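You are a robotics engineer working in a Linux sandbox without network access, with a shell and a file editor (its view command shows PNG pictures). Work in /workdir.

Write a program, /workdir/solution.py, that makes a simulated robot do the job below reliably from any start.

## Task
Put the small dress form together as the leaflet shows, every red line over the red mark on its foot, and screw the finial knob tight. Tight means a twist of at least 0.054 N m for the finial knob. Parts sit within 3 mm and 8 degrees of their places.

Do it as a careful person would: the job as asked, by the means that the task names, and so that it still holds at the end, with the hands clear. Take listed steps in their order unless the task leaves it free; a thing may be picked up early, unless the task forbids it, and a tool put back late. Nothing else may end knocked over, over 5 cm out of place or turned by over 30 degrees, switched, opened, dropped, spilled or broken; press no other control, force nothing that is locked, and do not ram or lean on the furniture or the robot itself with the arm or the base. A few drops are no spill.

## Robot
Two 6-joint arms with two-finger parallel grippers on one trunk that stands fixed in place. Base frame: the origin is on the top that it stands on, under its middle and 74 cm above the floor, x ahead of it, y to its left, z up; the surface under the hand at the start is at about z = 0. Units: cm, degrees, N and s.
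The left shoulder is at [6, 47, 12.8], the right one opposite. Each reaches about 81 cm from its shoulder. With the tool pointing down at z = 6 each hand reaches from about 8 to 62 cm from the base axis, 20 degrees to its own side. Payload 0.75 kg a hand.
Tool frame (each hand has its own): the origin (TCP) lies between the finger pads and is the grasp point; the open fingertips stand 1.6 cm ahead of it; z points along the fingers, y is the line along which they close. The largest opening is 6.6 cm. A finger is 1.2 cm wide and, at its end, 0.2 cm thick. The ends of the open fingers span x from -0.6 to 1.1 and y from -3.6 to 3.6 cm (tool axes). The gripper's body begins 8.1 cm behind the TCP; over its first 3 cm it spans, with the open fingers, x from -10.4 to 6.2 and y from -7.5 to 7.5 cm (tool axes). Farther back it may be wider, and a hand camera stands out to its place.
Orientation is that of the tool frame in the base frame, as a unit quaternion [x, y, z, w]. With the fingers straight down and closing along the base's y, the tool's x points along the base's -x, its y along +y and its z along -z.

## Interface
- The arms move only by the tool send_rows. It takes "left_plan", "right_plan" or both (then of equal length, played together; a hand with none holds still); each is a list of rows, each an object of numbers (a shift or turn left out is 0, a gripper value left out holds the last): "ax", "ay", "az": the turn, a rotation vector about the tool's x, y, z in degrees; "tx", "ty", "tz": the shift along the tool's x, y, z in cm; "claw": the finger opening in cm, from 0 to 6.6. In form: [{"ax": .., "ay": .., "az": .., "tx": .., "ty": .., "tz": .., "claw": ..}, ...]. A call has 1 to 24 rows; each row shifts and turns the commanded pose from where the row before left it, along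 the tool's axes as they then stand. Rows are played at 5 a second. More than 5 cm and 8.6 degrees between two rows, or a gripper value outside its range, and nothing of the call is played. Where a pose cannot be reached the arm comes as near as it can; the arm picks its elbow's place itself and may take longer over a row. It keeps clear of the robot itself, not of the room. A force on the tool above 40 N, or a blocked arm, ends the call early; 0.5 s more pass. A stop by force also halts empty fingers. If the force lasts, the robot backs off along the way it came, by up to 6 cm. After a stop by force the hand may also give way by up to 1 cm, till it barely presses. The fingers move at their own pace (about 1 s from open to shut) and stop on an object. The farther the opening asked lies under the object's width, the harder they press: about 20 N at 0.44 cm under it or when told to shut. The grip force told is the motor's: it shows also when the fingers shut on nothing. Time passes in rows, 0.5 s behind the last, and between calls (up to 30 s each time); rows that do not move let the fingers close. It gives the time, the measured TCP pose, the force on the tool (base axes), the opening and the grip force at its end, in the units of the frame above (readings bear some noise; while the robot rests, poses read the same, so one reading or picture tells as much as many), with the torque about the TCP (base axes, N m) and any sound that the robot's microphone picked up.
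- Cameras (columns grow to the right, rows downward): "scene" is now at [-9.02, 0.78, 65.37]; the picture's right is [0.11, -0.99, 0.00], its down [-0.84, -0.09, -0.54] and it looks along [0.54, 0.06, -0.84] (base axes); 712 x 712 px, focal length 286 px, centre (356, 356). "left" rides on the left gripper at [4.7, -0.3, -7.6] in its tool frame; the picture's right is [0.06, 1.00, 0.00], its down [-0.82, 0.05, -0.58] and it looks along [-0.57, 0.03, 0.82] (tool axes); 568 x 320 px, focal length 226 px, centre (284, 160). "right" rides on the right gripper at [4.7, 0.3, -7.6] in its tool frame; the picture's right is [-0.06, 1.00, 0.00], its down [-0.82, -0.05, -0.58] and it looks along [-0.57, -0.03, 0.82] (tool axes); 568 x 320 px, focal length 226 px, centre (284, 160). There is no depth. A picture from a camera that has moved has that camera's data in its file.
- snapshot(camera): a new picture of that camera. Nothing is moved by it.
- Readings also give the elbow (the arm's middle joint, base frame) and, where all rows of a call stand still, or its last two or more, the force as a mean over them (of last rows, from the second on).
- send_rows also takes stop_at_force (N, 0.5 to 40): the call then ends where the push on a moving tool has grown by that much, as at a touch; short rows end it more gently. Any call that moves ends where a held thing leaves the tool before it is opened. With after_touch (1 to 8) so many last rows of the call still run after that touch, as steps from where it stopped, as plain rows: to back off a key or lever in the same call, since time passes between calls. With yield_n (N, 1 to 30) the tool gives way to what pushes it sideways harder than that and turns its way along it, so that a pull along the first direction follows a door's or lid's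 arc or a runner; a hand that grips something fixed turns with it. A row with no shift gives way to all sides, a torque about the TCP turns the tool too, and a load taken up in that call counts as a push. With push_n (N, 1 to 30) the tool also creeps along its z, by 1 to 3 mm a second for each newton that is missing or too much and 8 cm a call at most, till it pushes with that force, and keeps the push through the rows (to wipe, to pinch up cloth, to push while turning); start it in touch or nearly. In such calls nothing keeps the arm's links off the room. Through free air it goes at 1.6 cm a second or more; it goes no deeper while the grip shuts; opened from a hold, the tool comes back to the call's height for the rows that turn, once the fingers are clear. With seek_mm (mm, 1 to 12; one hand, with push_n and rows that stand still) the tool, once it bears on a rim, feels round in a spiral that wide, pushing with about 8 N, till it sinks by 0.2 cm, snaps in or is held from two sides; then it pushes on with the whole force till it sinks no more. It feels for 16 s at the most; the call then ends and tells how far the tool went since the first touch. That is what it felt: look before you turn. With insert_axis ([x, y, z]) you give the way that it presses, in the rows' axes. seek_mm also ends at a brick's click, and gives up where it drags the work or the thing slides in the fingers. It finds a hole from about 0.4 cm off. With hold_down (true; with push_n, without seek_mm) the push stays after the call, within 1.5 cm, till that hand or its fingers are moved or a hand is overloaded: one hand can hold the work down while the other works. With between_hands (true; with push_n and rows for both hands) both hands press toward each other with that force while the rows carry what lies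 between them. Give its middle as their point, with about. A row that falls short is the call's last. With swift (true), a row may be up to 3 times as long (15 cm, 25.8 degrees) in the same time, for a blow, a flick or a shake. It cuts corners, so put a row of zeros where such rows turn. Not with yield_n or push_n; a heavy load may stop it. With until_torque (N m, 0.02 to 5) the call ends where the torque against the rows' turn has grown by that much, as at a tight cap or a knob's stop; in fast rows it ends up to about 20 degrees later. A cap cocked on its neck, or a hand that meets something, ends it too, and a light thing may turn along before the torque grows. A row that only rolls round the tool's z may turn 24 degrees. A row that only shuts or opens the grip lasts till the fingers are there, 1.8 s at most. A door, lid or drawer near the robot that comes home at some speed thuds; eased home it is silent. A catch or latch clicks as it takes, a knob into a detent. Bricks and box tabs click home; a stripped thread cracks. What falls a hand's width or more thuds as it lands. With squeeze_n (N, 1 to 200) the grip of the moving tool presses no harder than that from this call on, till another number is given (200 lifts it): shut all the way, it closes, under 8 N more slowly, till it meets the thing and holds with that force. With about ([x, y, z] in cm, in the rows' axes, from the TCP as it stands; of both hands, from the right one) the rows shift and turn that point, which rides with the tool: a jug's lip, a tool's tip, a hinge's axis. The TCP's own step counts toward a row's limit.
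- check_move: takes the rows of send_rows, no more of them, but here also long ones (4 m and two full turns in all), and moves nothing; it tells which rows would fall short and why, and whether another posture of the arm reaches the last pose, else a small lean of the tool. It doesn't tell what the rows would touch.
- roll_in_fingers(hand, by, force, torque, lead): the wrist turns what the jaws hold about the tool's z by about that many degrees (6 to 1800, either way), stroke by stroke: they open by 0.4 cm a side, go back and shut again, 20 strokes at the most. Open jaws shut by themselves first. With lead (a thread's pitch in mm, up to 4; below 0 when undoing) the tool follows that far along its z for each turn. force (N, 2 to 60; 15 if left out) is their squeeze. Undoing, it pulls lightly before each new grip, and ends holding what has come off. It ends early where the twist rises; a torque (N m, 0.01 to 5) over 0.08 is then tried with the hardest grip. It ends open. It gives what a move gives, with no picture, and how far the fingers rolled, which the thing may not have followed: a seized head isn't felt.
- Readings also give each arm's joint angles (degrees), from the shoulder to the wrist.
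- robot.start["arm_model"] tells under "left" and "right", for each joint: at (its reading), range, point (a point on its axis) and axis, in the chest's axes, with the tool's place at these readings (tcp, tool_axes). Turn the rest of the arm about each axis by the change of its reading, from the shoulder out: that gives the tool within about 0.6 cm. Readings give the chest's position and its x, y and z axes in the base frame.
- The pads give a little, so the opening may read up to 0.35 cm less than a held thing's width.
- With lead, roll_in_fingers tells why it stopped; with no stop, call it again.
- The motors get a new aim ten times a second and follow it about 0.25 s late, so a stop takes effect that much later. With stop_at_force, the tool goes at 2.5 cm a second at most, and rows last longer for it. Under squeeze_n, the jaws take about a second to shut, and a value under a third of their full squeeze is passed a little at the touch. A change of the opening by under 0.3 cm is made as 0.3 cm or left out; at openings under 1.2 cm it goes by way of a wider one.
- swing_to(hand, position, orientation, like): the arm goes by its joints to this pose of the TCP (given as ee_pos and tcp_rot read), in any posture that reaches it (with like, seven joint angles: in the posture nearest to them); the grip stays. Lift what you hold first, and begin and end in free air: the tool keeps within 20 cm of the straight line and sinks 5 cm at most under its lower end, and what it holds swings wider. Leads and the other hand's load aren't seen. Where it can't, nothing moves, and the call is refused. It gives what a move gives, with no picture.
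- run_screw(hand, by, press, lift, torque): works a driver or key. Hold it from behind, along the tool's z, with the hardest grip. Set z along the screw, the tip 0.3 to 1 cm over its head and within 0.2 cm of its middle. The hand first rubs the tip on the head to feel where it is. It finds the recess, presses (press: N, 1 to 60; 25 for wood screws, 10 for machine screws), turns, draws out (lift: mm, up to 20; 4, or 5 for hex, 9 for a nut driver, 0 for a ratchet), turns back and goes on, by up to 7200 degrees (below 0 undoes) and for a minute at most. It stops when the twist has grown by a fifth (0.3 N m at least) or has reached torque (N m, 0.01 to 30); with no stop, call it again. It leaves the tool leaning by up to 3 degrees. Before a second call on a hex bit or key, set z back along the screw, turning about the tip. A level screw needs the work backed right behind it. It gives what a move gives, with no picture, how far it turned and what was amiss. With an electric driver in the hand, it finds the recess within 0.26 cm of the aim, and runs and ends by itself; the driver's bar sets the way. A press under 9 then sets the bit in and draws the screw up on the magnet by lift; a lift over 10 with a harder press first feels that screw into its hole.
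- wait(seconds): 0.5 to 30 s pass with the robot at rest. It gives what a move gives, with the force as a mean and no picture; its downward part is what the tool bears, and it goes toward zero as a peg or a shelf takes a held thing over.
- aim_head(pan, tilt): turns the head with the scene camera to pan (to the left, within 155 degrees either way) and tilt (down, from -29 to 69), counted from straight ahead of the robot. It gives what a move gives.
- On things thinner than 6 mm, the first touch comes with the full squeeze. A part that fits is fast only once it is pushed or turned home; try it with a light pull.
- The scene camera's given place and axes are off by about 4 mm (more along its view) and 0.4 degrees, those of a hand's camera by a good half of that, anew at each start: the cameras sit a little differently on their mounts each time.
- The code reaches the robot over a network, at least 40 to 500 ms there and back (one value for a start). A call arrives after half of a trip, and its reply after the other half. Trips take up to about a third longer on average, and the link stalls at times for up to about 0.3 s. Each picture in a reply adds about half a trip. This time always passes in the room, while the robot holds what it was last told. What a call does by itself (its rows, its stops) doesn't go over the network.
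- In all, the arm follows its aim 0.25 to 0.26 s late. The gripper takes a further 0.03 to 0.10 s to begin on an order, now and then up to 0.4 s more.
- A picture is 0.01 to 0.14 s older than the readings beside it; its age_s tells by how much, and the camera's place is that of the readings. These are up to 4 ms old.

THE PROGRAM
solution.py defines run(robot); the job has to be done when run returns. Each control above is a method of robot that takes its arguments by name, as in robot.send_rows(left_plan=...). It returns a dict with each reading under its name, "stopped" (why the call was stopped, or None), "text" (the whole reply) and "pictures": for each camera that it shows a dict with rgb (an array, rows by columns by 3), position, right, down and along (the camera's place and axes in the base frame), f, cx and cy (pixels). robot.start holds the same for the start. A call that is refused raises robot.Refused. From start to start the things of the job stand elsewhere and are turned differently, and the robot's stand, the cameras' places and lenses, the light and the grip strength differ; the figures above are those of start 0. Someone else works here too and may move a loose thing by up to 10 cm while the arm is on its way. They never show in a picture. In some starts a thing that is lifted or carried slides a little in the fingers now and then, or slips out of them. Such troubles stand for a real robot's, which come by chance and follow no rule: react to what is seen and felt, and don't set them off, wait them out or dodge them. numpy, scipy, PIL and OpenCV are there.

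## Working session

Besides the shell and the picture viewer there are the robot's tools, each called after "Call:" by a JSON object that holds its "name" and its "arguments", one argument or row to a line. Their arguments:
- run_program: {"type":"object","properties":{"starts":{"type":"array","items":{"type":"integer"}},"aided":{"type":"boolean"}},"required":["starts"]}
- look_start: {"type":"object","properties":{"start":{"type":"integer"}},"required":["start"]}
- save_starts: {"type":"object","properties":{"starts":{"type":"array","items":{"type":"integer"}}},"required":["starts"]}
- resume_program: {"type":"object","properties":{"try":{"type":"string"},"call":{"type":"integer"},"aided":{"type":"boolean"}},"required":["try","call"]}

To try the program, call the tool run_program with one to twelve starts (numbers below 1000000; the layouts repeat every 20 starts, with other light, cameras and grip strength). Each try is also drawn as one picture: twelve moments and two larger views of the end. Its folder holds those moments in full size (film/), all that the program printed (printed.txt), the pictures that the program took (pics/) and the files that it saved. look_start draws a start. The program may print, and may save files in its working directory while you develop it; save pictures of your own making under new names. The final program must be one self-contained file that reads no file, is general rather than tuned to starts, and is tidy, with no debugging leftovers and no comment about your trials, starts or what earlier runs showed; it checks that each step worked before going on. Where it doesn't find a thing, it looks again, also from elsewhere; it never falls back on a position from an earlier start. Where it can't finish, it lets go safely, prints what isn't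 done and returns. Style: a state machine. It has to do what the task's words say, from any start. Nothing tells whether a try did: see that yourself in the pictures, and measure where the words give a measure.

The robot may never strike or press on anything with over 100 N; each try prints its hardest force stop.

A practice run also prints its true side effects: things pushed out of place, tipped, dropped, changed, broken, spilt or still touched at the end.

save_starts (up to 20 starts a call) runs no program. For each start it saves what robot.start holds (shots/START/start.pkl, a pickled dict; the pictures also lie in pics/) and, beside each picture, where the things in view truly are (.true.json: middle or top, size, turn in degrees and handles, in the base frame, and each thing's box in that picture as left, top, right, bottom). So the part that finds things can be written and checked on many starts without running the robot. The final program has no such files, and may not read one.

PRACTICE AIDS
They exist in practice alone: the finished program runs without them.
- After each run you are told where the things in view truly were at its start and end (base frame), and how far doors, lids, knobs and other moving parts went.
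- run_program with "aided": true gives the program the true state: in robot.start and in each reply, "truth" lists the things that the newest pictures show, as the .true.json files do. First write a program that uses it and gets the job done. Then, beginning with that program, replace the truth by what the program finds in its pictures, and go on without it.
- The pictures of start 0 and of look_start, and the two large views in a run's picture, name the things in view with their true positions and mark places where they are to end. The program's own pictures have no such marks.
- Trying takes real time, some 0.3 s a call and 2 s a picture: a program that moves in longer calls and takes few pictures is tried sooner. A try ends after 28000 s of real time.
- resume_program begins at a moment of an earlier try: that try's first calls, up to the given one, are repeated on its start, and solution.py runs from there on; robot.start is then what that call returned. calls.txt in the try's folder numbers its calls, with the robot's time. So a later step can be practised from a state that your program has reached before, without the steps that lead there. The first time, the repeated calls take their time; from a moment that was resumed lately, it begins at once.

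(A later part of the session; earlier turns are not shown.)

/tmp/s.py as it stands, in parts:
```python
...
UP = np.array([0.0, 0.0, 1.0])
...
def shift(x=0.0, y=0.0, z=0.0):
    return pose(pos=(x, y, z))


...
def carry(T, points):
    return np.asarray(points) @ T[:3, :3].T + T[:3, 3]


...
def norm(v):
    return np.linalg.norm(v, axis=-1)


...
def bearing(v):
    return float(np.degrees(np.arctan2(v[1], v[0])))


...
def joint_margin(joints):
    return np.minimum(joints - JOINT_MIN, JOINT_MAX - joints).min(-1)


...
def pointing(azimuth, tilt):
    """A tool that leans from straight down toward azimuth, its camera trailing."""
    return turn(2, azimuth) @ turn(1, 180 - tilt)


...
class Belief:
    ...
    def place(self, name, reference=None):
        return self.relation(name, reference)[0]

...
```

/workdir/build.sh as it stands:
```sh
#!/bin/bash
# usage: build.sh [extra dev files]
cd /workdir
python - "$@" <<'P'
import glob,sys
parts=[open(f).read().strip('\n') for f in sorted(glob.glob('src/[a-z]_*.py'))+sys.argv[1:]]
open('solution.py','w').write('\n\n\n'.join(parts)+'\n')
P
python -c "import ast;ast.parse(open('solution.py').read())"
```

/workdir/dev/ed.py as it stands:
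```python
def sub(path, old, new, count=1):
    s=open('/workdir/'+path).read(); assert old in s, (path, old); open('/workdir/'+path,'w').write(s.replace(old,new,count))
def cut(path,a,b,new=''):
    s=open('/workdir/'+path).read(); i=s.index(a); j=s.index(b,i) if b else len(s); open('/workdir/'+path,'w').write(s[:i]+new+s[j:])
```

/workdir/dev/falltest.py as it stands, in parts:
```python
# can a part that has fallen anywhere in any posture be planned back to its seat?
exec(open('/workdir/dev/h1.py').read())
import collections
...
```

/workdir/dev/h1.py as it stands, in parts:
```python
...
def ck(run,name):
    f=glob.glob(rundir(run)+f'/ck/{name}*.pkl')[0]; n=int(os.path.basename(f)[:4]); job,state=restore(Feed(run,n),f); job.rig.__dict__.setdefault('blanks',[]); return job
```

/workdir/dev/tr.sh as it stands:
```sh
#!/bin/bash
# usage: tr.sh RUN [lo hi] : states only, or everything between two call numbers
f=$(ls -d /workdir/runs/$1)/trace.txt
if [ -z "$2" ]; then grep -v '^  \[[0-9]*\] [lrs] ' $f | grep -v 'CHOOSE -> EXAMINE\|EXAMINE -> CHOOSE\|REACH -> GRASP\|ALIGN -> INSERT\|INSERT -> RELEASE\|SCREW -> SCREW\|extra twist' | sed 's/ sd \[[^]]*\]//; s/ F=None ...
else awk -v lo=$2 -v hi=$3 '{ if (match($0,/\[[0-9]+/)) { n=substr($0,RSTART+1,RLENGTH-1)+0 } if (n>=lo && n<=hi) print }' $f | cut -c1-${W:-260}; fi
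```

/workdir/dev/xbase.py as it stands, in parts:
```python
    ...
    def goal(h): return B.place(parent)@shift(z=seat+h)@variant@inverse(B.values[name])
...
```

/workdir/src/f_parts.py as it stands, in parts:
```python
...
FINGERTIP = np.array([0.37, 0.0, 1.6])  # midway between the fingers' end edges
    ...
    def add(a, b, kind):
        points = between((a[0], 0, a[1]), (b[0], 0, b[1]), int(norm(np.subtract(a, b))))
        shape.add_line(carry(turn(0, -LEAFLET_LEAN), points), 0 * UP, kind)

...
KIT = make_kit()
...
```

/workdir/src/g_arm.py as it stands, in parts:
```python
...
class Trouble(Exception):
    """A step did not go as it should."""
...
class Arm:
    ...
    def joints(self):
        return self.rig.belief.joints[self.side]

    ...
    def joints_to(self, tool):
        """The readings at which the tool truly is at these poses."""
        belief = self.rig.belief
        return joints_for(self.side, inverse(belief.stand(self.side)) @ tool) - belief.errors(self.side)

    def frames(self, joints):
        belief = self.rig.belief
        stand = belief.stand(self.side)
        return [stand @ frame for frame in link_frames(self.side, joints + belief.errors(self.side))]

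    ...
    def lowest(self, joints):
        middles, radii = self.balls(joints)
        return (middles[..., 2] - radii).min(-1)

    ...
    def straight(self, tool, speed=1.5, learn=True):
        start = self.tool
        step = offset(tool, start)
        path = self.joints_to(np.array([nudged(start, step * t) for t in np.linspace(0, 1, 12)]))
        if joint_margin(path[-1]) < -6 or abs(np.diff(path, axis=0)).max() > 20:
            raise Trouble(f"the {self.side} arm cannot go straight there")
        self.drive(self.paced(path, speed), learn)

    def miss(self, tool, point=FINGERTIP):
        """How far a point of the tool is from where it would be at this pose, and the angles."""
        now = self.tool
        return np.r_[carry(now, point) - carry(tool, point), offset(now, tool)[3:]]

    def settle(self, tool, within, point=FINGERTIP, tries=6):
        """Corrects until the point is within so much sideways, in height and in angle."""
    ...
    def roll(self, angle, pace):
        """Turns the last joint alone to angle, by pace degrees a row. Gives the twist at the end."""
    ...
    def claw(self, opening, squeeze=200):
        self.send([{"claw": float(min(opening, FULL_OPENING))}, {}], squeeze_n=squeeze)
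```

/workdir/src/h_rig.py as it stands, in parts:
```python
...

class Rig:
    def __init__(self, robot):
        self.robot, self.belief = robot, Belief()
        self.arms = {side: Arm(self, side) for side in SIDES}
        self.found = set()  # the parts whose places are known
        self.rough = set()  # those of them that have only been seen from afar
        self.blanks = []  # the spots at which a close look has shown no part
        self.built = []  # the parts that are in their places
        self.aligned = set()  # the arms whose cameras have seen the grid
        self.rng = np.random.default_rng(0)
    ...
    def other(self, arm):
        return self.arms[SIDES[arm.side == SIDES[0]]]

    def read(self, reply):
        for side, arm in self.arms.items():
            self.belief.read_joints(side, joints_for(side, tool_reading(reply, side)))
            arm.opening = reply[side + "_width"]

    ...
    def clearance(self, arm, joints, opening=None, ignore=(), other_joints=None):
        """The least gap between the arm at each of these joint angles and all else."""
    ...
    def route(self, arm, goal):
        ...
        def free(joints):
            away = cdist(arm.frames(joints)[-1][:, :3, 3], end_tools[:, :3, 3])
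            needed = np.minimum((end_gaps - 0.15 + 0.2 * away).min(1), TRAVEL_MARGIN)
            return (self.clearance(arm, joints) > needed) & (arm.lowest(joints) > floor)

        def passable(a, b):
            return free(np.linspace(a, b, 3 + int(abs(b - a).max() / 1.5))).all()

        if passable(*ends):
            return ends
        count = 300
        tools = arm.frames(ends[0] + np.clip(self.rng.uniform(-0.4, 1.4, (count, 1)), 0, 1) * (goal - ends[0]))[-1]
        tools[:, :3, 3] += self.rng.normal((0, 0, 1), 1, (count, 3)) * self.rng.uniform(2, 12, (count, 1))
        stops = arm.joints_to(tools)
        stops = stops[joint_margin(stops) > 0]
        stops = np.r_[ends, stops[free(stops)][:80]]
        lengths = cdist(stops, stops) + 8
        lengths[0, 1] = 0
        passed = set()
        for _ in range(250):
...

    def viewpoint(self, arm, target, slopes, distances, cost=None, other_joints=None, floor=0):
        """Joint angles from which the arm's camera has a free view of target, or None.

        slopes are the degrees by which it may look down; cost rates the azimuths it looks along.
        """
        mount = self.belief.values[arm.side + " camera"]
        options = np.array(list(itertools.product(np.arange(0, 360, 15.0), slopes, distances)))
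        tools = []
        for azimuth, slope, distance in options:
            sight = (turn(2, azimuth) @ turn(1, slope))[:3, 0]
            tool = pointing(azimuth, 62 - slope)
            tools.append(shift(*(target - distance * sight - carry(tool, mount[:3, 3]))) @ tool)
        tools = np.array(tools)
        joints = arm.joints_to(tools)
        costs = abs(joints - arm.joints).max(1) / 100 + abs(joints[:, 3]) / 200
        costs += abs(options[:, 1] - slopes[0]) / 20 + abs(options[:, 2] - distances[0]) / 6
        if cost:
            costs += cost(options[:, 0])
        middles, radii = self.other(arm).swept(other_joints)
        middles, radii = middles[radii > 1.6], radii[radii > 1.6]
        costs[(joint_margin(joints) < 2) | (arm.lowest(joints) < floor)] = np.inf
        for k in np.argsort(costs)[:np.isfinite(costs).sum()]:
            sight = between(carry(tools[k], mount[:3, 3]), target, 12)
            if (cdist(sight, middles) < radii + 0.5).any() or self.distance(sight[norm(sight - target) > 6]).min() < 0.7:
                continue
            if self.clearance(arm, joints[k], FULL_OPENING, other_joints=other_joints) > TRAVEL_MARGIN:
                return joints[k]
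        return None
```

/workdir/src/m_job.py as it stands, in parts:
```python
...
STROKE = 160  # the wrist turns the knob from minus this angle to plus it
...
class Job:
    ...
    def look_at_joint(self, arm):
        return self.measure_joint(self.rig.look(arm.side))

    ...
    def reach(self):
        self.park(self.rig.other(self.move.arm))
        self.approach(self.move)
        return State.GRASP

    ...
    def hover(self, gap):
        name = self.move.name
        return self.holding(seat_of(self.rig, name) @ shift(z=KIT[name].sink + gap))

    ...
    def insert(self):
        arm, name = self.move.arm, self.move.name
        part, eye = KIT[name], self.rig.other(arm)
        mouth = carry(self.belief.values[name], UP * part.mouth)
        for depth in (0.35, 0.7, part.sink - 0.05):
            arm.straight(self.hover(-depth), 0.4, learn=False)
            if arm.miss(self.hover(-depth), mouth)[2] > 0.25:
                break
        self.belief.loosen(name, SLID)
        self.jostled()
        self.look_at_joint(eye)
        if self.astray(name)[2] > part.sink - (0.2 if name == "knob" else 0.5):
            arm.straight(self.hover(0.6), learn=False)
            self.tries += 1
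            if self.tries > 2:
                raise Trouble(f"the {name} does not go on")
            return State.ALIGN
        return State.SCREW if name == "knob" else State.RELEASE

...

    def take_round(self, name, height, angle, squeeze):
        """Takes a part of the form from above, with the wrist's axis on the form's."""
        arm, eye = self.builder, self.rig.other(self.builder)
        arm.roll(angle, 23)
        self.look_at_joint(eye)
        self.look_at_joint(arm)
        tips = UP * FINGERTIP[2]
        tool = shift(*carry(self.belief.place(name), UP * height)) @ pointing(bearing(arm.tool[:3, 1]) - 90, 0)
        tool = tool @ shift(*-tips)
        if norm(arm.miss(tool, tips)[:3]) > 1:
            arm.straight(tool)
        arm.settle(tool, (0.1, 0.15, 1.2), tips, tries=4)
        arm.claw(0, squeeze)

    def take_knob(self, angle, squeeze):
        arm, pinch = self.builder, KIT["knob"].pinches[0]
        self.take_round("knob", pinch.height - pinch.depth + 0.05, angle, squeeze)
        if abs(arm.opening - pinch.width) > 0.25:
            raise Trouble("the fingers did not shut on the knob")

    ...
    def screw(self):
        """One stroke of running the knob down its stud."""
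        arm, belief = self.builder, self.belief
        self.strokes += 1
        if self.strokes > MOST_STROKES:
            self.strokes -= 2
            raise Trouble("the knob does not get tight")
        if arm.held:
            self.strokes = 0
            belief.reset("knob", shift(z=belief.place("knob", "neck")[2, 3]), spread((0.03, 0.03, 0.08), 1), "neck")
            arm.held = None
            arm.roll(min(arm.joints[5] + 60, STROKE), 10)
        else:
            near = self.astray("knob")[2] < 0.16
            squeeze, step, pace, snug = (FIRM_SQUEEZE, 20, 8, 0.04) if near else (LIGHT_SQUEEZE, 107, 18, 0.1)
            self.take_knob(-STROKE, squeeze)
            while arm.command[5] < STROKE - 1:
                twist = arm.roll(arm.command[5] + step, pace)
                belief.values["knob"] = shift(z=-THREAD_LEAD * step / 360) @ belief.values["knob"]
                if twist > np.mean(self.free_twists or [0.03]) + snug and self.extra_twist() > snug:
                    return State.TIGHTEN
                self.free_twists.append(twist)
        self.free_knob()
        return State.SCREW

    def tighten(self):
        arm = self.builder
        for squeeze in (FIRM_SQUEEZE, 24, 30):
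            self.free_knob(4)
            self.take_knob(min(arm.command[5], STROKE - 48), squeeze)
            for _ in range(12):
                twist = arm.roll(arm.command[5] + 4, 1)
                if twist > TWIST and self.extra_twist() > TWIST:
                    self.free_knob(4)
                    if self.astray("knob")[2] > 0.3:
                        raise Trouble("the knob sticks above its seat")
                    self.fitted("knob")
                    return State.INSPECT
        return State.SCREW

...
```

```bash
cd /workdir; cat > dev/tw.py <<'E'
import pickle,sys,numpy as np
run,lo,hi=sys.argv[1],int(sys.argv[2]),int(sys.argv[3])
log=pickle.load(open(f'/workdir/runs/{run}/log.pkl','rb'))
for i in range(lo,min(hi,len(log))):
    c,k,r=log[i-1]
    rows=k.get('right_plan') or k.get('left_plan')
    if c=='send_rows' and rows and ('tx' not in rows[0]):
        s='right' if 'right_plan' in k else 'left'
        print(' ',i,('az %.0f'%sum(x.get('az',0) for x in rows)) if 'az' in rows[0] else rows[0],k.get('squeeze_n',''),'j6',r[s+'_joint angles'][-1],'T',r[s+'_wrist_torque'][2],'w',r[s+'_width'],r[s+'_finger_force'],r[s+'_ee_pos'],'STOP' if r['stopped'] else '')
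    elif c=='snapshot':
        t={x['name'].split()[-2 if 'section' in x['name'] else -1]:x for x in r.get('truth',[])}
        print(' ',i,'snap',k['camera'],' '.join(f"{n}:{t[n]['centre'][:2]} y{t[n]['yaw']:.0f} t{t[n]['tilt']}" for n in('foot','shoulder','knob') if n in t))
E
W=200 dev/tr.sh 023_start252 | tail -24; python dev/tw.py 023_start252 545 640
```

```text
[388 648s] CHOOSE -> REACH knob right way=0 fits=True from [ 47.85 -28.24] tilt 0 to [ 26.45 -14.15] tilt 0 hand tilt 0/0
[400 667s] GRASP -> ALIGN knob w=2.55 inhand [-0.05 -0.01 -0.11]
[413 691s] INSERT -> SCREW knob astray [-0.    0.06  0.59 -0.18 -1.    0.08] true [26.9, -14.4, 28.1] yaw 29.0 tilt 1
[502 831s] SCREW -> TIGHTEN gap -0.02 free 0.030 twisted [ -6.6  -9.2 -14.5 -18.2 -20.7] true [-5, -8, -10, -15, -19, -24, -30, 173]
  [537] send_rows -> stopped in row 6 (right hand): the held thing left the tool; the commanded pose is now the measured one | right joints allow a turn about the tool's z of: [60.0, -280.0] stopped i
TIGHTEN: the right arm was stopped in row 6 (right hand): the held thing left the tool; the commanded pose is now the measured one
[541 887s] RECOVER -> CHECK_FORM 
[549 907s] CHECK_FORM -> SURVEY 
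[551 913s] SURVEY -> CHOOSE 
[553 923s] CHOOSE -> SCREW 
[563 937s] SCREW -> TIGHTEN gap -0.06 free 0.030 twisted [ -5.3  -7.4 -12.  -15.4 -17.4] true [-6, -10, -12, -18, -23, -29, -36, 154]
  [580] send_rows -> stopped in row 6 (right hand): the held thing left the tool; the commanded pose is now the measured one | right joints allow a turn about the tool's z of: [280.0, -60.0] stopped i
TIGHTEN: the right arm was stopped in row 6 (right hand): the held thing left the tool; the commanded pose is now the measured one
[585 970s] RECOVER -> CHECK_FORM 
[594 993s] CHECK_FORM -> SURVEY 
[596 998s] SURVEY -> CHOOSE 
[598 1008s] CHOOSE -> SCREW 
[608 1022s] SCREW -> TIGHTEN gap -0.06 free 0.030 twisted [ -6.5  -8.6 -13.8 -17.5 -19.2] true [-6, -9, -12, -18, -23, -29, -36, 154]
[632 1053s] TIGHTEN -> INSPECT gap -0.04 free 0.030 twisted [ -6.7  -9.1 -14.6 -18.8 -20.8] true [-4, -5, -8, -12, -16, -20, -23, 167]
[634 1055s] INSPECT -> STRAIGHTEN gap -0.04 free 0.030 twisted [ -6.6  -8.5 -12.8 -17.1 -20.3] true [-4, -5, -8, -12, -16, -20, -23, 167]
[648 1076s] STRAIGHTEN -> INSPECT gap -0.04 free 0.030 twisted [ 0.9 -2.  -3.   0.2 -0.3] true [0, 1, -1, -2, 1, 1, -2, -172] cpu 1.1
[650 1078s] INSPECT -> LEAVE gap -0.04 free 0.030 twisted [ 1.1 -1.9 -2.8  0.3  0.1] true [0, 1, -1, -2, 1, 1, -2, -172]
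[652 1088s] LEAVE -> DONE 
Done: the form is put together and its knob is tight.
  545 {'claw': 6.6} 200 j6 -0.1 T -0.03 w 6.61 0.0 [39.11, -38.01, 25.13] 
  547 snap right foot:[27.0, -14.2] y-162 t0 shoulder:[27.0, -14.0] y-178 t0 knob:[27.0, -14.2] y11 t0
  549 snap right foot:[27.0, -14.2] y-162 t0 shoulder:[27.0, -14.0] y-178 t0 knob:[27.0, -14.2] y11 t0
  551 snap scene foot:[27.0, -14.2] y-162 t0 shoulder:[27.0, -14.0] y-178 t0 knob:[27.0, -14.2] y11 t0
  554 az -157  j6 -160.1 T -0.04 w 6.61 0.1 [26.83, -13.83, 32.42] 
  555 snap left foot:[27.0, -14.2] y-162 t0 shoulder:[27.0, -14.0] y-178 t0 knob:[27.0, -14.2] y11 t0
  556 snap right foot:[27.0, -14.2] y-162 t0 shoulder:[27.0, -14.0] y-178 t0 knob:[27.0, -14.2] y11 t0
  558 {'claw': 0.0} 18 j6 -160.2 T 0.0 w 2.55 15.5 [26.9, -13.89, 28.26] 
  559 az 20  j6 -141.6 T 0.11 w 2.55 15.8 [26.94, -13.92, 28.28] 
  560 az 0  j6 -141.6 T 0.12 w 2.55 16.1 [26.93, -13.92, 28.29] 
  561 az 0  j6 -141.6 T 0.12 w 2.55 15.7 [26.93, -13.93, 28.3] 
  562 az 0  j6 -141.6 T 0.1 w 2.55 15.6 [26.92, -13.93, 28.31] 
  563 az 0  j6 -141.6 T 0.1 w 2.55 16.0 [26.92, -13.95, 28.32] 
  564 {'claw': 4.140000000000001} 200 j6 -140.2 T 0.0 w 4.15 0.0 [26.89, -14.0, 28.33] 
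  565 az 0  j6 -140.2 T 0.0 w 4.15 0.0 [26.89, -14.0, 28.35] 
  566 snap left foot:[27.0, -14.2] y-162 t0 shoulder:[27.0, -14.0] y-175 t0 knob:[27.0, -14.2] y11 t0
  567 snap right foot:[27.0, -14.2] y-162 t0 shoulder:[27.0, -14.0] y-175 t0 knob:[27.0, -14.2] y11 t0
  572 {'claw': 0.0} 18 j6 -140.1 T -0.01 w 2.58 15.7 [27.07, -13.79, 28.26] 
  573 az 4  j6 -136.6 T 0.01 w 2.58 15.9 [27.1, -13.76, 28.26] 
  574 az 4  j6 -132.6 T 0.05 w 2.58 15.4 [27.15, -13.75, 28.24] 
  575 az 4  j6 -128.6 T 0.1 w 2.58 15.7 [27.15, -13.75, 28.24] 
  576 az 4  j6 -125.0 T 0.09 w 2.58 15.9 [27.14, -13.75, 28.24] 
  577 az 4  j6 -120.3 T 0.09 w 2.52 16.9 [27.17, -13.76, 28.24] 
  578 az 4  j6 -116.7 T 0.1 w 2.52 16.5 [27.17, -13.79, 28.24] 
  579 az 4  j6 -112.9 T 0.11 w 2.49 16.3 [27.24, -13.77, 28.26] 
  580 az 4  j6 -108.3 T 0.0 w 0.03 0.1 [27.27, -13.83, 28.25] STOP
  583 {'claw': 3.5} 200 j6 -108.3 T -0.01 w 3.51 0.0 [27.29, -13.81, 28.23] 
  589 {'claw': 6.6} 200 j6 0.1 T 0.05 w 6.61 0.0 [38.79, -38.21, 24.71] 
  591 snap right foot:[27.0, -14.2] y-162 t0 shoulder:[27.0, -14.0] y-179 t0 knob:[27.1, -14.2] y11 t0
  594 snap right foot:[27.0, -14.2] y-162 t0 shoulder:[27.0, -14.0] y-179 t0 knob:[27.1, -14.2] y11 t0
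  596 snap scene foot:[27.0, -14.2] y-162 t0 shoulder:[27.0, -14.0] y-179 t0 knob:[27.1, -14.2] y11 t0
  599 az -157  j6 -160.0 T -0.05 w 6.61 0.1 [27.0, -13.84, 32.42] 
  600 snap left foot:[27.0, -14.2] y-162 t0 shoulder:[27.0, -14.0] y-179 t0 knob:[27.1, -14.2] y11 t0
  601 snap right foot:[27.0, -14.2] y-162 t0 shoulder:[27.0, -14.0] y-179 t0 knob:[27.1, -14.2] y11 t0
  603 {'claw': 0.0} 18 j6 -159.7 T -0.01 w 2.52 17.0 [26.92, -13.86, 28.17] 
  604 az 20  j6 -140.6 T 0.14 w 2.52 16.7 [26.92, -13.86, 28.18] 
  605 az 0  j6 -140.5 T 0.09 w 2.52 16.7 [26.91, -13.87, 28.18] 
  606 az 0  j6 -140.5 T 0.15 w 2.52 16.5 [26.91, -13.87, 28.18] 
  607 az 0  j6 -140.5 T 0.16 w 2.52 16.7 [26.9, -13.88, 28.18] 
  608 az 0  j6 -140.5 T 0.12 w 2.52 16.5 [26.9, -13.88, 28.19] 
  609 {'claw': 4.140000000000001} 200 j6 -139.6 T 0.05 w 4.12 0.1 [26.81, -13.97, 28.23] 
  610 az 0  j6 -139.6 T 0.02 w 4.12 0.1 [26.81, -13.97, 28.26] 
  611 snap left foot:[27.0, -14.2] y-162 t0 shoulder:[27.0, -14.0] y178 t0 knob:[27.0, -14.2] y5 t0
  612 snap right foot:[27.0, -14.2] y-162 t0 shoulder:[27.0, -14.0] y178 t0 knob:[27.0, -14.2] y5 t0
  614 {'claw': 0.0} 18 j6 -139.6 T 0.0 w 2.58 15.9 [26.95, -13.84, 28.24] 
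  615 az 4  j6 -136.0 T 0.05 w 2.58 16.8 [26.96, -13.84, 28.28] 
  616 az 4  j6 -132.2 T 0.1 w 2.58 16.5 [26.97, -13.83, 28.28] 
  617 az 4  j6 -128.4 T 0.17 w 2.58 16.5 [27.02, -13.83, 28.27] 
  618 az 0  j6 -128.4 T 0.12 w 2.58 16.1 [27.03, -13.83, 28.27] 
  619 az 0  j6 -128.4 T 0.13 w 2.58 16.4 [27.03, -13.82, 28.27] 
  620 az 0  j6 -128.4 T 0.15 w 2.58 16.2 [27.03, -13.82, 28.27] 
  621 az 0  j6 -128.4 T 0.16 w 2.58 16.4 [27.03, -13.81, 28.27] 
  622 az 4  j6 -124.8 T 0.18 w 2.58 16.5 [27.04, -13.8, 28.27] 
  623 az 0  j6 -124.7 T 0.15 w 2.58 16.3 [27.05, -13.8, 28.27] 
  624 az 0  j6 -124.7 T 0.11 w 2.58 16.2 [27.05, -13.79, 28.27] 
  625 az 0  j6 -124.7 T 0.14 w 2.58 16.6 [27.05, -13.79, 28.27] 
  626 az 0  j6 -124.7 T 0.14 w 2.58 16.9 [27.06, -13.79, 28.27] 
  627 az 4  j6 -120.4 T 0.13 w 2.61 16.8 [27.06, -13.78, 28.27] 
  628 az 0  j6 -120.4 T 0.15 w 2.61 16.7 [27.06, -13.78, 28.27] 
  629 az 0  j6 -120.4 T 0.18 w 2.61 16.4 [27.09, -13.78, 28.25] 
  630 az 0  j6 -120.4 T 0.14 w 2.61 17.1 [27.09, -13.78, 28.25] 
  631 az 0  j6 -120.4 T 0.17 w 2.61 16.8 [27.09, -13.78, 28.25] 
  632 {'claw': 4.140000000000001} 200 j6 -119.6 T -0.02 w 4.12 0.0 [27.1, -13.78, 28.24] 
  634 snap left foot:[27.0, -14.2] y-162 t0 shoulder:[27.0, -14.0] y178 t0 knob:[27.0, -14.2] y5 t0
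  635 {'claw': 6.6} 200 j6 -119.6 T -0.01 w 6.61 0.1 [27.11, -13.83, 28.24] 
  636 az 176  j6 56.5 T 0.01 w 6.61 0.0 [27.04, -13.82, 28.25] 
  637 snap left foot:[27.0, -14.2] y-162 t0 shoulder:[27.0, -14.0] y178 t0 knob:[27.0, -14.2] y5 t0
  638 snap right foot:[27.0, -14.2] y-162 t0 shoulder:[27.0, -14.0] y178 t0 knob:[27.0, -14.2] y5 t0
```

```bash
cd /workdir; W=200 dev/tr.sh 023_start234 | grep -n '' | sed -n '20,75p' | cut -d: -f2-; W=200 dev/tr.sh 023_start251 | grep -B5 -A8 'no free way'
```

```text
[192 390s] GRASP -> ALIGN waist w=1.08 inhand [ 0.1   0.02 -0.25]
[209 417s] RELEASE -> CHOOSE waist astray [ 0.   -0.   -0.01 -0.   -0.19  0.54] true [27.4, -13.9, 15.4] yaw -160.0 tilt 0
[209 417s] CHOOSE -> REACH bust left way=0 fits=False from [40.15 18.19] tilt 0 to [22.11  2.68] tilt 0 hand tilt 0/0
[220 438s] GRASP -> SET_DOWN bust w=1.08 inhand [ 0.05 -0.02 -0.13]
[230 456s] SET_DOWN -> CHOOSE 
[230 456s] CHOOSE -> REACH bust right way=0 fits=True from [22.15  2.7 ] tilt 0 to [ 27.72 -13.49] tilt 0 hand tilt 0/0
[246 487s] GRASP -> ALIGN bust w=1.08 inhand [ 0.01 -0.02  0.11]
[264 523s] RELEASE -> CHOOSE bust astray [ 0.02  0.01 -0.   -0.01  0.18  0.56] true [27.3, -13.5, 19.2] yaw -160.0 tilt 0
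[264 523s] CHOOSE -> REACH shoulder right way=0 fits=True from [ 25.85 -26.17] tilt 0 to [ 27.74 -13.53] tilt 0 hand tilt 0/0
[275 549s] GRASP -> ALIGN shoulder w=1.08 inhand [ 0.11 -0.   -0.14]
[297 590s] RELEASE -> CHOOSE shoulder astray [-0.02 -0.01  0.   -0.01 -0.04  0.3 ] true [27.3, -13.7, 23.0] yaw -160.0 tilt 0
[297 590s] CHOOSE -> REACH neck left way=0 fits=False from [53.11 21.09] tilt 138 to [19.21 14.19] tilt 138 hand tilt 28/28 cpu 2.6
[311 620s] GRASP -> SET_DOWN neck w=2.46 inhand [-0.   -0.03  0.01]
[322 644s] SET_DOWN -> CHOOSE 
[322 644s] CHOOSE -> REACH neck left way=0 fits=False from [19.39 13.95] tilt 138 to [20.98 14.76] tilt 91 hand tilt 33/14 cpu 2.7
REACH: the neck is not where it was
[328 662s] RECOVER -> CHECK_FORM 
[339 686s] CHECK_FORM -> SURVEY 
[341 692s] SURVEY -> CHOOSE 
[347 709s] CHOOSE -> REACH neck left way=0 fits=False from [19.38 13.88] tilt 140 to [20.99 14.76] tilt 91 hand tilt 35/14 cpu 2.7
[361 735s] GRASP -> SET_DOWN neck w=2.48 inhand [-0.05 -0.01  0.05]
[369 753s] SET_DOWN -> CHOOSE 
[369 753s] CHOOSE -> REACH neck left way=0 fits=False from [20.96 14.7 ] tilt 91 to [19.81  3.08] tilt 0 hand tilt 46/45 cpu 1.2
[379 775s] GRASP -> SET_DOWN neck w=2.51 inhand [-0.01 -0.   -0.1 ]
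[390 797s] SET_DOWN -> CHOOSE 
[390 797s] CHOOSE -> REACH neck right way=0 fits=True from [19.85  3.05] tilt 0 to [ 27.75 -13.49] tilt 0 hand tilt 0/0
REACH: no free way for the right arm
[397 815s] RECOVER -> CHECK_FORM 
[402 823s] CHECK_FORM -> SURVEY 
[404 828s] SURVEY -> CHOOSE 
[404 828s] CHOOSE -> REACH neck right way=0 fits=True from [19.85  3.04] tilt 0 to [ 27.74 -13.5 ] tilt 0 hand tilt 0/0
[416 851s] GRASP -> READ_SOCKET neck w=2.48 inhand [ 0.05 -0.   -0.16]
[423 876s] READ_SOCKET -> ALIGN 
[434 895s] INSERT -> ALIGN neck astray [-0.08 -0.05  1.61  0.36 -0.22 -0.31] F=[-2.2, -4.7, -3.7] true [27.5, -13.7, 27.3] yaw -159.0 tilt 0
[448 912s] INSERT -> ALIGN neck astray [-0.08 -0.09  1.69  0.13  0.16 -0.57] F=[-3.2, -4.3, -3.9] true [27.5, -13.8, 27.4] yaw -159.0 tilt 1
INSERT: the neck does not go on
[462 929s] RECOVER -> CHECK_FORM 
[468 945s] CHECK_FORM -> SURVEY 
[470 951s] SURVEY -> CHOOSE 
[470 951s] CHOOSE -> READ_SOCKET 
[476 970s] READ_SOCKET -> ALIGN 
[494 997s] RELEASE -> CHOOSE neck astray [ 0.    0.01 -0.    0.06  0.06  0.02] true [27.4, -13.8, 25.7] yaw -160.0 tilt 0
[494 997s] CHOOSE -> REACH knob right way=0 fits=True from [ 45.23 -40.42] tilt 0 to [ 27.76 -13.53] tilt 0 hand tilt 0/0
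[509 1025s] GRASP -> ALIGN knob w=2.53 inhand [-0.19  0.01  0.08]
[524 1051s] INSERT -> SCREW knob astray [-0.02 -0.03  0.59 -0.47 -0.27 -0.3 ] true [27.4, -13.8, 28.1] yaw -173.0 tilt 0
[618 1219s] SCREW -> TIGHTEN gap -0.03 free 0.018 twisted [ -1.1  -3.4  -8.5 -15.4 -19.7] true [-5, -8, -10, -15, -20, -25, -30, -38]
[635 1246s] TIGHTEN -> INSPECT gap -0.05 free 0.018 twisted [ -1.1  -3.6  -8.8 -15.7 -20.2] true [1, 5, 3, -1, -5, -9, -10, -22]
[637 1250s] INSPECT -> STRAIGHTEN gap -0.04 free 0.018 twisted [ 5.1  2.5 -1.2 -5.4 -9.2] true [1, 5, 3, -1, -5, -9, -10, -22]
[649 1270s] STRAIGHTEN -> INSPECT gap -0.04 free 0.018 twisted [ 5.2  2.8 -0.4  0.7  0.7] true [2, 6, 3, -1, 0, 0, 0, -13]
[651 1272s] INSPECT -> LEAVE gap -0.04 free 0.018 twisted [ 4.9  2.7 -0.9  0.7  0.5] true [2, 6, 3, -1, 0, 0, 0, -13]
[654 1284s] LEAVE -> DONE 
Done: the form is put together and its knob is tight.
[307 470s] RELEASE -> CHOOSE shoulder astray [-0.01 -0.02  0.01  0.01  0.16 -0.18] true [25.9, -12.4, 23.0] yaw -163.0 tilt 0
[307 470s] CHOOSE -> REACH neck left way=0 fits=False from [38.72 25.79] tilt 0 to [18.26  3.66] tilt 0 hand tilt 0/0 cpu 1.3
[321 493s] GRASP -> SET_DOWN neck w=2.47 inhand [-0.02 -0.01 -0.12]
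[332 512s] SET_DOWN -> CHOOSE 
[332 512s] CHOOSE -> REACH neck right way=0 fits=True from [18.44  3.78] tilt 0 to [ 25.74 -12.51] tilt 0 hand tilt 0/0
REACH: no free way for the right arm
[339 527s] RECOVER -> CHECK_FORM 
[344 534s] CHECK_FORM -> SURVEY 
[346 539s] SURVEY -> CHOOSE 
[346 539s] CHOOSE -> REACH neck right way=0 fits=True from [18.44  3.78] tilt 0 to [ 25.72 -12.47] tilt 0 hand tilt 0/0
[359 558s] GRASP -> READ_SOCKET neck w=2.5 inhand [-0.04 -0.   -0.23]
[366 581s] READ_SOCKET -> ALIGN 
[383 604s] RELEASE -> CHOOSE neck astray [ 0.01 -0.02  0.    0.06  0.04 -0.01] true [25.9, -12.5, 25.7] yaw 17.0 tilt 0
[383 604s] CHOOSE -> REACH knob right way=0 fits=True from [ 33.19 -35.65] tilt 0 to [ 25.68 -12.47] tilt 0 hand tilt 0/0
```

```bash
cd /workdir; W=230 dev/tr.sh 023_start234 423 494; cat > /tmp/t4.py <<'E'
import pickle,sys,numpy as np
run,lo,hi=sys.argv[1],int(sys.argv[2]),int(sys.argv[3])
log=pickle.load(open(f'/workdir/runs/{run}/log.pkl','rb'))
for i in range(lo,hi):
    c,k,r=log[i-1]
    rows=k.get('right_plan')
    if c=='send_rows' and rows: print(i,len(rows),np.round([sum(x.get(a,0) for x in rows) for a in('tx','ty','tz')],2),r['right_ee_pos'],r['right_contact_force'],r['right_joint angles'])
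E
python /tmp/t4.py 023_start234 424 495
```

```text
[423 876s] READ_SOCKET -> ALIGN  cpu 0.3
  [427] r neck n=130 share=0.69 moved=[-0.01 -0.01 -0.02 -0.59  0.15 -0.  ]
  [428] l shoulder n=179 share=0.72 moved=[ 0.02  0.   -0.01 -0.03  0.05  0.09]
  [428] l bust n=129 share=0.67 moved=[ 0.01 -0.03 -0.   -0.05  0.05 -0.01]
  [428] l neck n=39 share=0.76 moved=[-0.    0.    0.    0.02 -0.04 -0.  ]
  [430] r shoulder n=97 share=0.69 moved=[ 0.    0.    0.01 -0.09 -0.06 -0.23]
  [430] r bust n=35 share=0.81 moved=[ 0.   -0.04  0.01  0.01  0.01 -0.03]
  [430] r neck n=131 share=0.70 moved=[ 0.    0.   -0.01 -0.14  0.12 -0.05]
  [431] l shoulder n=188 share=0.73 moved=[-0.    0.01 -0.01 -0.02  0.04  0.06]
  [431] l bust n=125 share=0.69 moved=[-0.    0.01 -0.   -0.02  0.05 -0.08]
  [431] l neck n=38 share=0.76 moved=[ 0.    0.   -0.    0.01  0.02 -0.01]
[431 891s] ALIGN -> INSERT neck astray [ 0.04 -0.    1.66  0.12  0.03 -0.22] sd [0.02 0.02 0.02 0.25 0.22 2.49] F=None true [27.4, -13.9, 27.3] yaw -159.0 tilt 1 cpu 0.7
  [433] l shoulder n=167 share=0.72 moved=[ 0.01  0.03  0.01 -0.01  0.04  0.16]
  [433] l bust n=129 share=0.70 moved=[ 0.01  0.04  0.   -0.    0.03 -0.09]
  [433] l neck n=37 share=0.74 moved=[ 0.01  0.02 -0.01  0.04  0.08  0.01]
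[434 895s] INSERT -> ALIGN neck astray [-0.08 -0.05  1.61  0.36 -0.22 -0.31] sd [0.07 0.1  0.05 0.8  1.02 3.22] F=[-2.2, -4.7, -3.7] true [27.5, -13.7, 27.3] yaw -159.0 tilt 0 cpu 0.1
  [437] r neck n=132 share=0.70 moved=[-0.   -0.01 -0.01 -0.15 -0.41 -0.01]
  [438] l shoulder n=178 share=0.70 moved=[-0.    0.02  0.02  0.    0.01  0.05]
  [438] l bust n=125 share=0.72 moved=[-0.   -0.02 -0.   -0.04  0.01 -0.01]
  [438] l neck n=39 share=0.72 moved=[ 0.01 -0.01  0.02 -0.03  0.12 -0.17]
  [444] r shoulder n=96 share=0.69 moved=[-0.01 -0.01  0.02 -0.09  0.   -0.26]
  [444] r bust n=33 share=0.78 moved=[-0.01 -0.03  0.01  0.01  0.01 -0.02]
  [444] r neck n=132 share=0.71 moved=[ 0.    0.01 -0.02  0.06  0.1  -0.03]
  [445] l shoulder n=173 share=0.70 moved=[-0.    0.01  0.    0.01  0.01  0.06]
  [445] l bust n=127 share=0.71 moved=[-0.01  0.    0.   -0.02  0.03  0.03]
  [445] l neck n=35 share=0.71 moved=[ 0.01 -0.    0.01 -0.02  0.06 -0.1 ]
[445 908s] ALIGN -> INSERT neck astray [-0.06  0.01  1.38  0.25  0.02 -0.51] sd [0.02 0.02 0.02 0.24 0.22 3.76] F=None true [27.5, -13.8, 27.0] yaw -159.0 tilt 0 cpu 0.6
  [447] l shoulder n=160 share=0.71 moved=[ 0.01  0.02  0.01 -0.    0.01  0.04]
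  [447] l bust n=129 share=0.71 moved=[-0.    0.02  0.   -0.01  0.02  0.02]
  [447] l neck n=36 share=0.75 moved=[ 0.    0.01  0.   -0.12 -0.03  0.01]
[448 912s] INSERT -> ALIGN neck astray [-0.08 -0.09  1.69  0.13  0.16 -0.57] sd [0.07 0.1  0.05 0.83 1.04 4.27] F=[-3.2, -4.3, -3.9] true [27.5, -13.8, 27.4] yaw -159.0 tilt 1 cpu 0.1
  [451] r neck n=131 share=0.69 moved=[ 0.01  0.   -0.04  0.08 -0.25 -0.  ]
  [452] l shoulder n=176 share=0.71 moved=[ 0.    0.04 -0.    0.   -0.   -0.11]
  [452] l bust n=130 share=0.70 moved=[ 0.    0.03 -0.   -0.    0.02 -0.06]
  [452] l neck n=39 share=0.74 moved=[ 0.02 -0.    0.02 -0.02  0.08 -0.09]
  [455] r shoulder n=99 share=0.67 moved=[-0.   -0.02  0.02 -0.05 -0.   -0.14]
  [455] r bust n=33 share=0.77 moved=[-0.   -0.03  0.01  0.01  0.01 -0.04]
  [455] r neck n=132 share=0.69 moved=[ 0.    0.   -0.02 -0.02  0.03 -0.01]
  [456] l shoulder n=176 share=0.73 moved=[-0.    0.02  0.02  0.    0.03  0.01]
  [456] l bust n=129 share=0.74 moved=[ 0.    0.02 -0.    0.01 -0.01 -0.01]
  [456] l neck n=36 share=0.73 moved=[ 0.01  0.    0.02 -0.02  0.03 -0.03]
[456 920s] ALIGN -> INSERT neck astray [ 0.01 -0.02  1.64  0.03  0.13 -0.69] sd [0.02 0.02 0.02 0.24 0.21 4.68] F=None true [27.4, -13.8, 27.3] yaw -159.0 tilt 1 cpu 0.6
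  [458] l shoulder n=162 share=0.69 moved=[0.   0.02 0.01 0.   0.02 0.05]
  [458] l bust n=125 share=0.72 moved=[-0.01  0.01  0.01 -0.02  0.01 -0.26]
  [458] l neck n=36 share=0.80 moved=[ 0.02  0.02 -0.   -0.22  0.82 -0.1 ]
INSERT: the neck does not go on
  [462] r neck n=129 share=0.68 moved=[-0.01  0.   -0.05  0.37 -0.67  0.  ]
[462 929s] RECOVER -> CHECK_FORM  cpu 0.1
  [466] l shoulder n=180 share=0.61 moved=[ 0.    0.02 -0.02 -0.02  0.02 -0.21]
  [468] l shoulder n=187 share=0.59 moved=[ 0.02 -0.04 -0.02 -0.03 -0.    0.11]
[468 945s] CHECK_FORM -> SURVEY  cpu 0.2
[470 951s] SURVEY -> CHOOSE  cpu 0.3
[470 951s] CHOOSE -> READ_SOCKET  cpu 0.0
  [474] r neck n=137 share=0.80 moved=[ 0.02 -0.04  0.03  0.37  0.22  0.08]
[476 970s] READ_SOCKET -> ALIGN  cpu 0.3
  [480] r neck n=129 share=0.69 moved=[-0.01 -0.   -0.02 -0.06  0.32  0.  ]
  [481] l shoulder n=172 share=0.71 moved=[ 0.02  0.   -0.    0.    0.02  0.05]
  [481] l bust n=128 share=0.72 moved=[-0.   -0.01  0.   -0.03  0.02 -0.2 ]
  [481] l neck n=33 share=0.73 moved=[-0.    0.    0.01 -0.04 -0.05  0.04]
  [485] r shoulder n=99 share=0.70 moved=[ 0.   -0.03  0.   -0.04 -0.02 -0.08]
  [485] r bust n=31 share=0.79 moved=[-0.   -0.02  0.01  0.01  0.    0.04]
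  [485] r neck n=132 share=0.71 moved=[ 0.01  0.01 -0.02  0.21 -0.05 -0.04]
  [486] l shoulder n=179 share=0.73 moved=[-0.01  0.01 -0.01 -0.   -0.    0.03]
  [486] l bust n=129 share=0.72 moved=[-0.    0.01  0.   -0.02  0.    0.2 ]
  [486] l neck n=37 share=0.68 moved=[ 0.01 -0.    0.01 -0.03  0.    0.02]
[486 987s] ALIGN -> INSERT neck astray [ 0.01  0.02  1.57  0.08  0.06 -0.53] sd [0.02 0.02 0.02 0.24 0.21 2.58] F=None true [27.4, -13.8, 27.2] yaw -160.0 tilt 0 cpu 0.8
  [490] l shoulder n=133 share=0.72 moved=[0.02 0.   0.01 0.01 0.02 0.34]
  [490] l bust n=125 share=0.73 moved=[-0.01  0.01  0.   -0.02  0.02 -0.05]
  [490] l neck n=35 share=0.65 moved=[ 0.03  0.04 -0.   -0.44  0.51 -0.01]
[490 993s] INSERT -> RELEASE neck astray [ 0.02  0.01  0.06  0.46 -0.48 -0.73] sd [0.05 0.1  0.04 0.82 1.13 3.28] F=None true [27.4, -13.8, 25.7] yaw -160.0 tilt 0 cpu 0.2
  [493] r shoulder n=134 share=0.71 moved=[-0.03 -0.02  0.03  0.08 -0.08 -0.37]
  [493] r bust n=36 share=0.81 moved=[-0.   -0.    0.01  0.01 -0.   -0.18]
  [493] r neck n=137 share=0.74 moved=[ 0.01 -0.01 -0.03 -0.16 -0.2   0.  ]
  [494] l shoulder n=137 share=0.72 moved=[ 0.    0.01 -0.    0.01  0.01  0.11]
  [494] l bust n=127 share=0.72 moved=[-0.    0.03  0.    0.    0.01  0.43]
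  [494] l neck n=81 share=0.78 moved=[-0.   -0.01  0.01  0.07 -0.03  0.01]
[494 997s] RELEASE -> CHOOSE neck astray [ 0.    0.01 -0.    0.06  0.06  0.02] sd [0.01 0.02 0.01 0.17 0.16 1.83] F=None true [27.4, -13.8, 25.7] yaw -160.0 tilt 0 cpu 0.3
[494 997s] CHOOSE -> REACH knob right way=0 fits=True from [ 45.23 -40.42] tilt 0 to [ 27.76 -13.53] tilt 0 hand tilt 0/0 cpu 0.1
424 24 [ 7.66 -0.5  -7.6 ] [27.65, -14.09, 28.99] [-2.7, -4.9, -4.2] [57.0, 9.6, 0.0, 65.7, -0.6, 106.2, 12.5]
425 4 [-0.53 -0.53  0.53] [28.42, -14.18, 28.46] [-2.4, -4.6, -3.9] [57.4, 11.2, 0.0, 64.7, -3.5, 107.1, 18.5]
429 6 [ 0.3  -0.08  0.38] [28.36, -14.1, 27.56] [2.9, 5.7, 3.5] [57.2, 10.0, 0.0, 68.2, -2.9, 103.8, 18.4]
432 4 [-0.01  0.09  0.83] [28.45, -14.08, 27.02] [3.5, 5.2, 2.8] [57.2, 9.9, 0.0, 69.3, -3.1, 102.7, 18.4]
434 4 [-0.31  0.11 -0.41] [28.45, -14.0, 27.52] [-2.2, -4.7, -3.7] [57.3, 10.6, 0.0, 67.4, -3.1, 104.3, 18.4]
435 6 [ 0.02 -0.04 -0.9 ] [28.42, -14.0, 28.47] [-2.6, -4.4, -3.9] [57.3, 10.9, 0.0, 65.1, -3.2, 106.1, 18.4]
439 6 [ 0.36 -0.21  0.43] [28.41, -14.08, 27.65] [3.6, 5.8, 2.4] [57.0, 10.3, 0.0, 67.5, -2.6, 104.2, 18.3]
440 3 [0.03 0.09 0.18] [28.39, -14.01, 27.42] [4.4, 5.6, 2.8] [57.3, 10.1, 0.0, 68.2, -2.9, 103.6, 18.3]
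441 3 [ 0.12 -0.18  0.  ] [28.29, -14.25, 27.53] [1.3, 2.6, -1.5] [57.2, 9.8, 0.0, 68.4, -2.9, 104.0, 18.1]
442 3 [-0.67  0.35  0.56] [28.46, -14.09, 27.45] [-3.4, -4.4, -2.1] [57.1, 10.2, 0.0, 68.1, -2.9, 103.7, 18.1]
443 3 [ 0.42 -0.06 -0.09] [28.46, -14.07, 27.27] [2.6, 2.3, 0.5] [57.1, 10.1, 0.0, 68.5, -2.9, 103.4, 18.1]
446 4 [ 0.05 -0.02  0.2 ] [28.44, -14.02, 27.0] [3.2, 4.7, 4.7] [57.2, 9.9, 0.0, 69.4, -2.9, 102.5, 18.2]
448 4 [-0.35  0.02 -0.4 ] [28.44, -13.98, 27.58] [-3.2, -4.3, -3.9] [57.3, 10.2, 0.0, 67.8, -3.0, 103.8, 18.2]
449 6 [ 0.02 -0.03 -0.9 ] [28.44, -14.0, 28.49] [-4.0, -4.7, -4.1] [57.2, 10.4, 0.0, 65.7, -3.0, 105.4, 18.2]
453 4 [ 0.37 -0.04  0.4 ] [28.39, -13.93, 27.73] [4.1, 6.4, 3.5] [57.2, 10.3, 0.0, 67.3, -2.7, 104.2, 18.2]
454 3 [-0.01 -0.14  0.22] [28.38, -14.06, 27.51] [2.7, 6.6, 3.5] [57.1, 10.0, 0.0, 68.2, -2.7, 103.6, 18.2]
457 4 [0.04 0.13 0.75] [28.42, -14.11, 26.98] [3.6, 4.3, 4.1] [57.1, 9.8, 0.0, 69.4, -2.9, 102.7, 17.9]
459 4 [ 0.04 -0.06 -1.32] [28.35, -14.25, 27.73] [0.7, 0.1, -2.1] [57.4, 9.3, 0.0, 68.7, -3.5, 103.3, 18.0]
461 8 [-0.14  0.02 -2.19] [28.24, -14.19, 30.69] [-3.0, -4.2, -4.0] [57.7, 11.0, 0.0, 60.5, -3.8, 109.7, 18.0]
464 18 [  2.64 -26.72   5.76] [39.05, -38.16, 24.87] [4.1, 0.6, 3.1] [14.9, -10.9, 0.0, 98.9, 0.1, 80.3, -0.1]
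471 24 [-25.05  22.55  15.87] [26.52, -2.0, 24.46] [-2.4, -3.1, -2.0] [52.0, 12.2, 0.0, 80.3, 37.8, 70.7, -71.7]
472 2 [-0.45  0.22  0.54] [26.01, -1.52, 24.24] [-2.4, -2.8, -0.8] [52.7, 12.7, 0.0, 80.0, 38.1, 70.6, -72.2]
477 24 [ 8.05 -0.92 -9.21] [28.09, -14.61, 29.8] [0.6, -0.5, 2.3] [55.8, 9.7, 0.0, 64.0, -0.2, 107.8, 13.0]
478 4 [-0.64  0.29  1.4 ] [28.47, -14.1, 28.44] [-0.4, -0.1, 1.4] [57.1, 11.1, 0.0, 64.8, -3.0, 106.6, 19.2]
482 6 [ 0.38 -0.11 -0.02] [28.48, -14.06, 27.63] [4.5, 5.8, 2.2] [57.4, 10.2, 0.0, 67.7, -3.5, 104.0, 19.9]
483 3 [-0.19  0.28  1.04] [28.31, -14.03, 27.38] [0.2, -0.2, 1.5] [57.6, 10.3, 0.0, 68.1, -3.4, 104.0, 20.1]
484 3 [-0.07 -0.23 -0.84] [28.41, -14.09, 27.49] [0.3, -0.6, -0.5] [57.3, 10.3, 0.0, 67.9, -3.2, 104.1, 19.9]
487 4 [ 0.28 -0.01  0.63] [28.39, -14.14, 26.8] [4.2, 5.7, 3.8] [57.3, 9.9, 0.0, 69.8, -3.2, 102.6, 19.9]
488 4 [-0.16  0.11  0.79] [28.4, -14.08, 26.42] [2.3, 2.8, 2.2] [57.5, 9.8, 0.0, 70.5, -3.5, 101.9, 20.0]
489 4 [ 0.12 -0.13  0.02] [28.38, -14.12, 25.99] [3.7, 5.8, 1.9] [57.5, 9.7, 0.0, 71.6, -3.5, 101.0, 20.0]
491 2 [0 0 0] [28.38, -14.13, 25.99] [3.6, 4.8, 2.6] [57.4, 9.7, 0.0, 71.7, -3.3, 101.0, 20.0]
492 8 [-0.13  0.08 -2.98] [28.27, -14.16, 29.46] [-2.8, -5.1, -4.0] [57.5, 11.0, 0.0, 62.9, -3.4, 108.2, 19.9]
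```

```bash
cd /workdir; cat > /tmp/t5.py <<'E'
exec(open('/workdir/dev/h1.py').read())
os.chdir('/tmp')
for run,name in (('023_start234','0390_REACH'),('023_start251','0332_REACH')):
    job=ck(run,name); rig=job.rig
    r0=Rig.route
    def route(self,arm,goal):
        try:
            s=r0(self,arm,goal); print('route ok',arm.side,len(s),arm.joints.round(),goal.round()); return s
        except Trouble as t:
            print('FAIL',arm.side,arm.joints.round(),goal.round(),self.clearance(arm,np.array([arm.joints,goal])),arm.frames(np.array([arm.joints,goal]))[-1][:,:3,3], arm.lowest(np.array([arm.joints,goal])))
            ok=0
            for k in range(10):
                try: s=r0(self,arm,goal); ok+=1; last=s
                except Trouble: pass
            print('retries ok',ok, last.round() if ok else None)
            raise
    Rig.route=route
    try: job.reach()
    except Exception as e: print(repr(e))
    Rig.route=r0
E
python /tmp/t5.py
```

```text
route ok left 2 [-52.  30. 100. -61.  53. 113.] [-52.  26.  98. -57.  57. 106.]
route ok left 2 [-52.  26.  98. -57.  57. 106.] [-15.   0.  88.   0.  80.   0.]
FAIL right [15. -1. 88. -0. 80.  0.] [ 75.  47.  52.  -3.  84. 116.] [10.64  3.78] [[ 39.16 -37.55  25.28]
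 [ 20.12   2.78   9.43]] [23.46  7.8 ]
retries ok 7 [[ 15.  -1.  88.  -0.  80.   0.]
 [ 60.  27.  47.  -4. 101.  69.]
 [ 75.  47.  52.  -3.  84. 116.]]
Trouble('no free way for the right arm')
route ok left 2 [ -73.   34.   79.   -2.   66. -119.] [ -73.   32.   76.   -2.   71. -119.]
route ok left 2 [ -73.   31.   76.   -2.   71. -119.] [-15.   0.  88.   0.  80.   0.]
FAIL right [15. -0. 88.  0. 80. -0.] [ 76.  47.  51.  -2.  83. 119.] [10.73  3.59] [[ 38.55 -38.06  25.04]
 [ 18.7    3.52   9.43]] [23.27  7.8 ]
retries ok 8 [[ 15.  -0.  88.   0.  80.  -0.]
 [ 49.  45.  30.  -1.  98.  62.]
 [ 76.  47.  51.  -2.  83. 119.]]
Trouble('no free way for the right arm')
```

```bash
cd /workdir; cat > /tmp/e3.py <<'E'
exec(open('/workdir/dev/ed.py').read())
p='src/h_rig.py'
cut(p,'''        count = 300
''','''    def viewpoint(self''','''        for count in (300, 300, 400, 400, 500):
            shares = np.clip(self.rng.uniform(-0.4, 1.4, (count, 1)), 0, 1)
            tools = arm.frames(ends[0] + shares * (goal - ends[0]))[-1]
            tools[:, :3, 3] += self.rng.normal((0, 0, 1), 1, (count, 3)) * self.rng.uniform(2, 12, (count, 1))
            stops = arm.joints_to(tools)
            stops = stops[joint_margin(stops) > 0]
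            way = shortest_way(np.r_[ends, stops[free(stops)][:count // 4]], passable)
            if way is not None:
                return way
        raise Trouble(f"no free way for the {arm.side} arm")

''')
sub(p,'''class Rig:
''','''def shortest_way(stops, passable):
    """The stops on a passable way from the first to the second of them, or None."""
    lengths = cdist(stops, stops) + 8
    passed = set()
    for _ in range(3 * len(stops)):
        before = dijkstra(lengths, indices=0, return_predecessors=True)[1]
        if before[1] < 0:
            break
        way = [1]
        while way[0]:
            way.insert(0, before[way[0]])
        for leg in zip(way, way[1:]):
            if leg not in passed and not passable(*stops[list(leg)]):
                lengths[leg] = lengths[leg[::-1]] = 0
                break
            passed.add(leg)
        else:
            return stops[way]
    return None


class Rig:
''')
p='src/m_job.py'
sub(p,"            if arm.miss(self.hover(-depth), mouth)[2] > 0.25:\n","            if depth > 0.5 and arm.miss(self.hover(-depth), mouth)[2] > 0.3:\n")
cut(p,'    def take_round(self','        if abs(arm.opening - pinch.width) > 0.25','''    def take_round(self, name, height, angle, squeeze, across=0):
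        """Takes a part of the form from above, with the form's axis so far along x from the wrist's."""
        arm, eye = self.builder, self.rig.other(self.builder)
        arm.roll(angle, 23)
        self.look_at_joint(eye)
        self.look_at_joint(arm)
        tips = np.array([across, 0, FINGERTIP[2]])
        tool = shift(*carry(self.belief.place(name), UP * height)) @ pointing(bearing(arm.tool[:3, 1]) - 90, 0)
        tool = tool @ shift(*-tips)
        if norm(arm.miss(tool, tips)[:3]) > 1:
            arm.straight(tool)
        arm.settle(tool, (0.1, 0.15, 1.2), tips, tries=4)
        arm.claw(0, squeeze)

    def take_knob(self, angle, squeeze, across):
        arm, pinch = self.builder, KIT["knob"].pinches[0]
        self.take_round("knob", pinch.height - pinch.depth + 0.05, angle, squeeze, across)
''')
sub(p,"self.take_knob(-STROKE, squeeze)","self.take_knob(-STROKE, squeeze, 0.07)")
sub(p,"self.take_knob(min(arm.command[5], STROKE - 48), squeeze)","self.take_knob(min(arm.command[5], STROKE - 48), squeeze, FINGERTIP[0])")
E
python /tmp/e3.py; python /tmp/t5.py; ./build.sh dev/trace.py dev/x7.py
```

```text
route ok left 2 [-52.  30. 100. -61.  53. 113.] [-52.  26.  98. -57.  57. 106.]
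route ok left 2 [-52.  26.  98. -57.  57. 106.] [-15.   0.  88.   0.  80.   0.]
route ok right 3 [15. -1. 88. -0. 80.  0.] [ 75.  47.  52.  -3.  84. 116.]
AssertionError((396, 'wait', 'send_rows'))
route ok left 2 [ -73.   34.   79.   -2.   66. -119.] [ -73.   32.   76.   -2.   71. -119.]
route ok left 2 [ -73.   31.   76.   -2.   71. -119.] [-15.   0.  88.   0.  80.   0.]
route ok right 3 [15. -0. 88.  0. 80. -0.] [ 76.  47.  51.  -2.  83. 119.]
AssertionError((338, 'wait', 'send_rows'))
```

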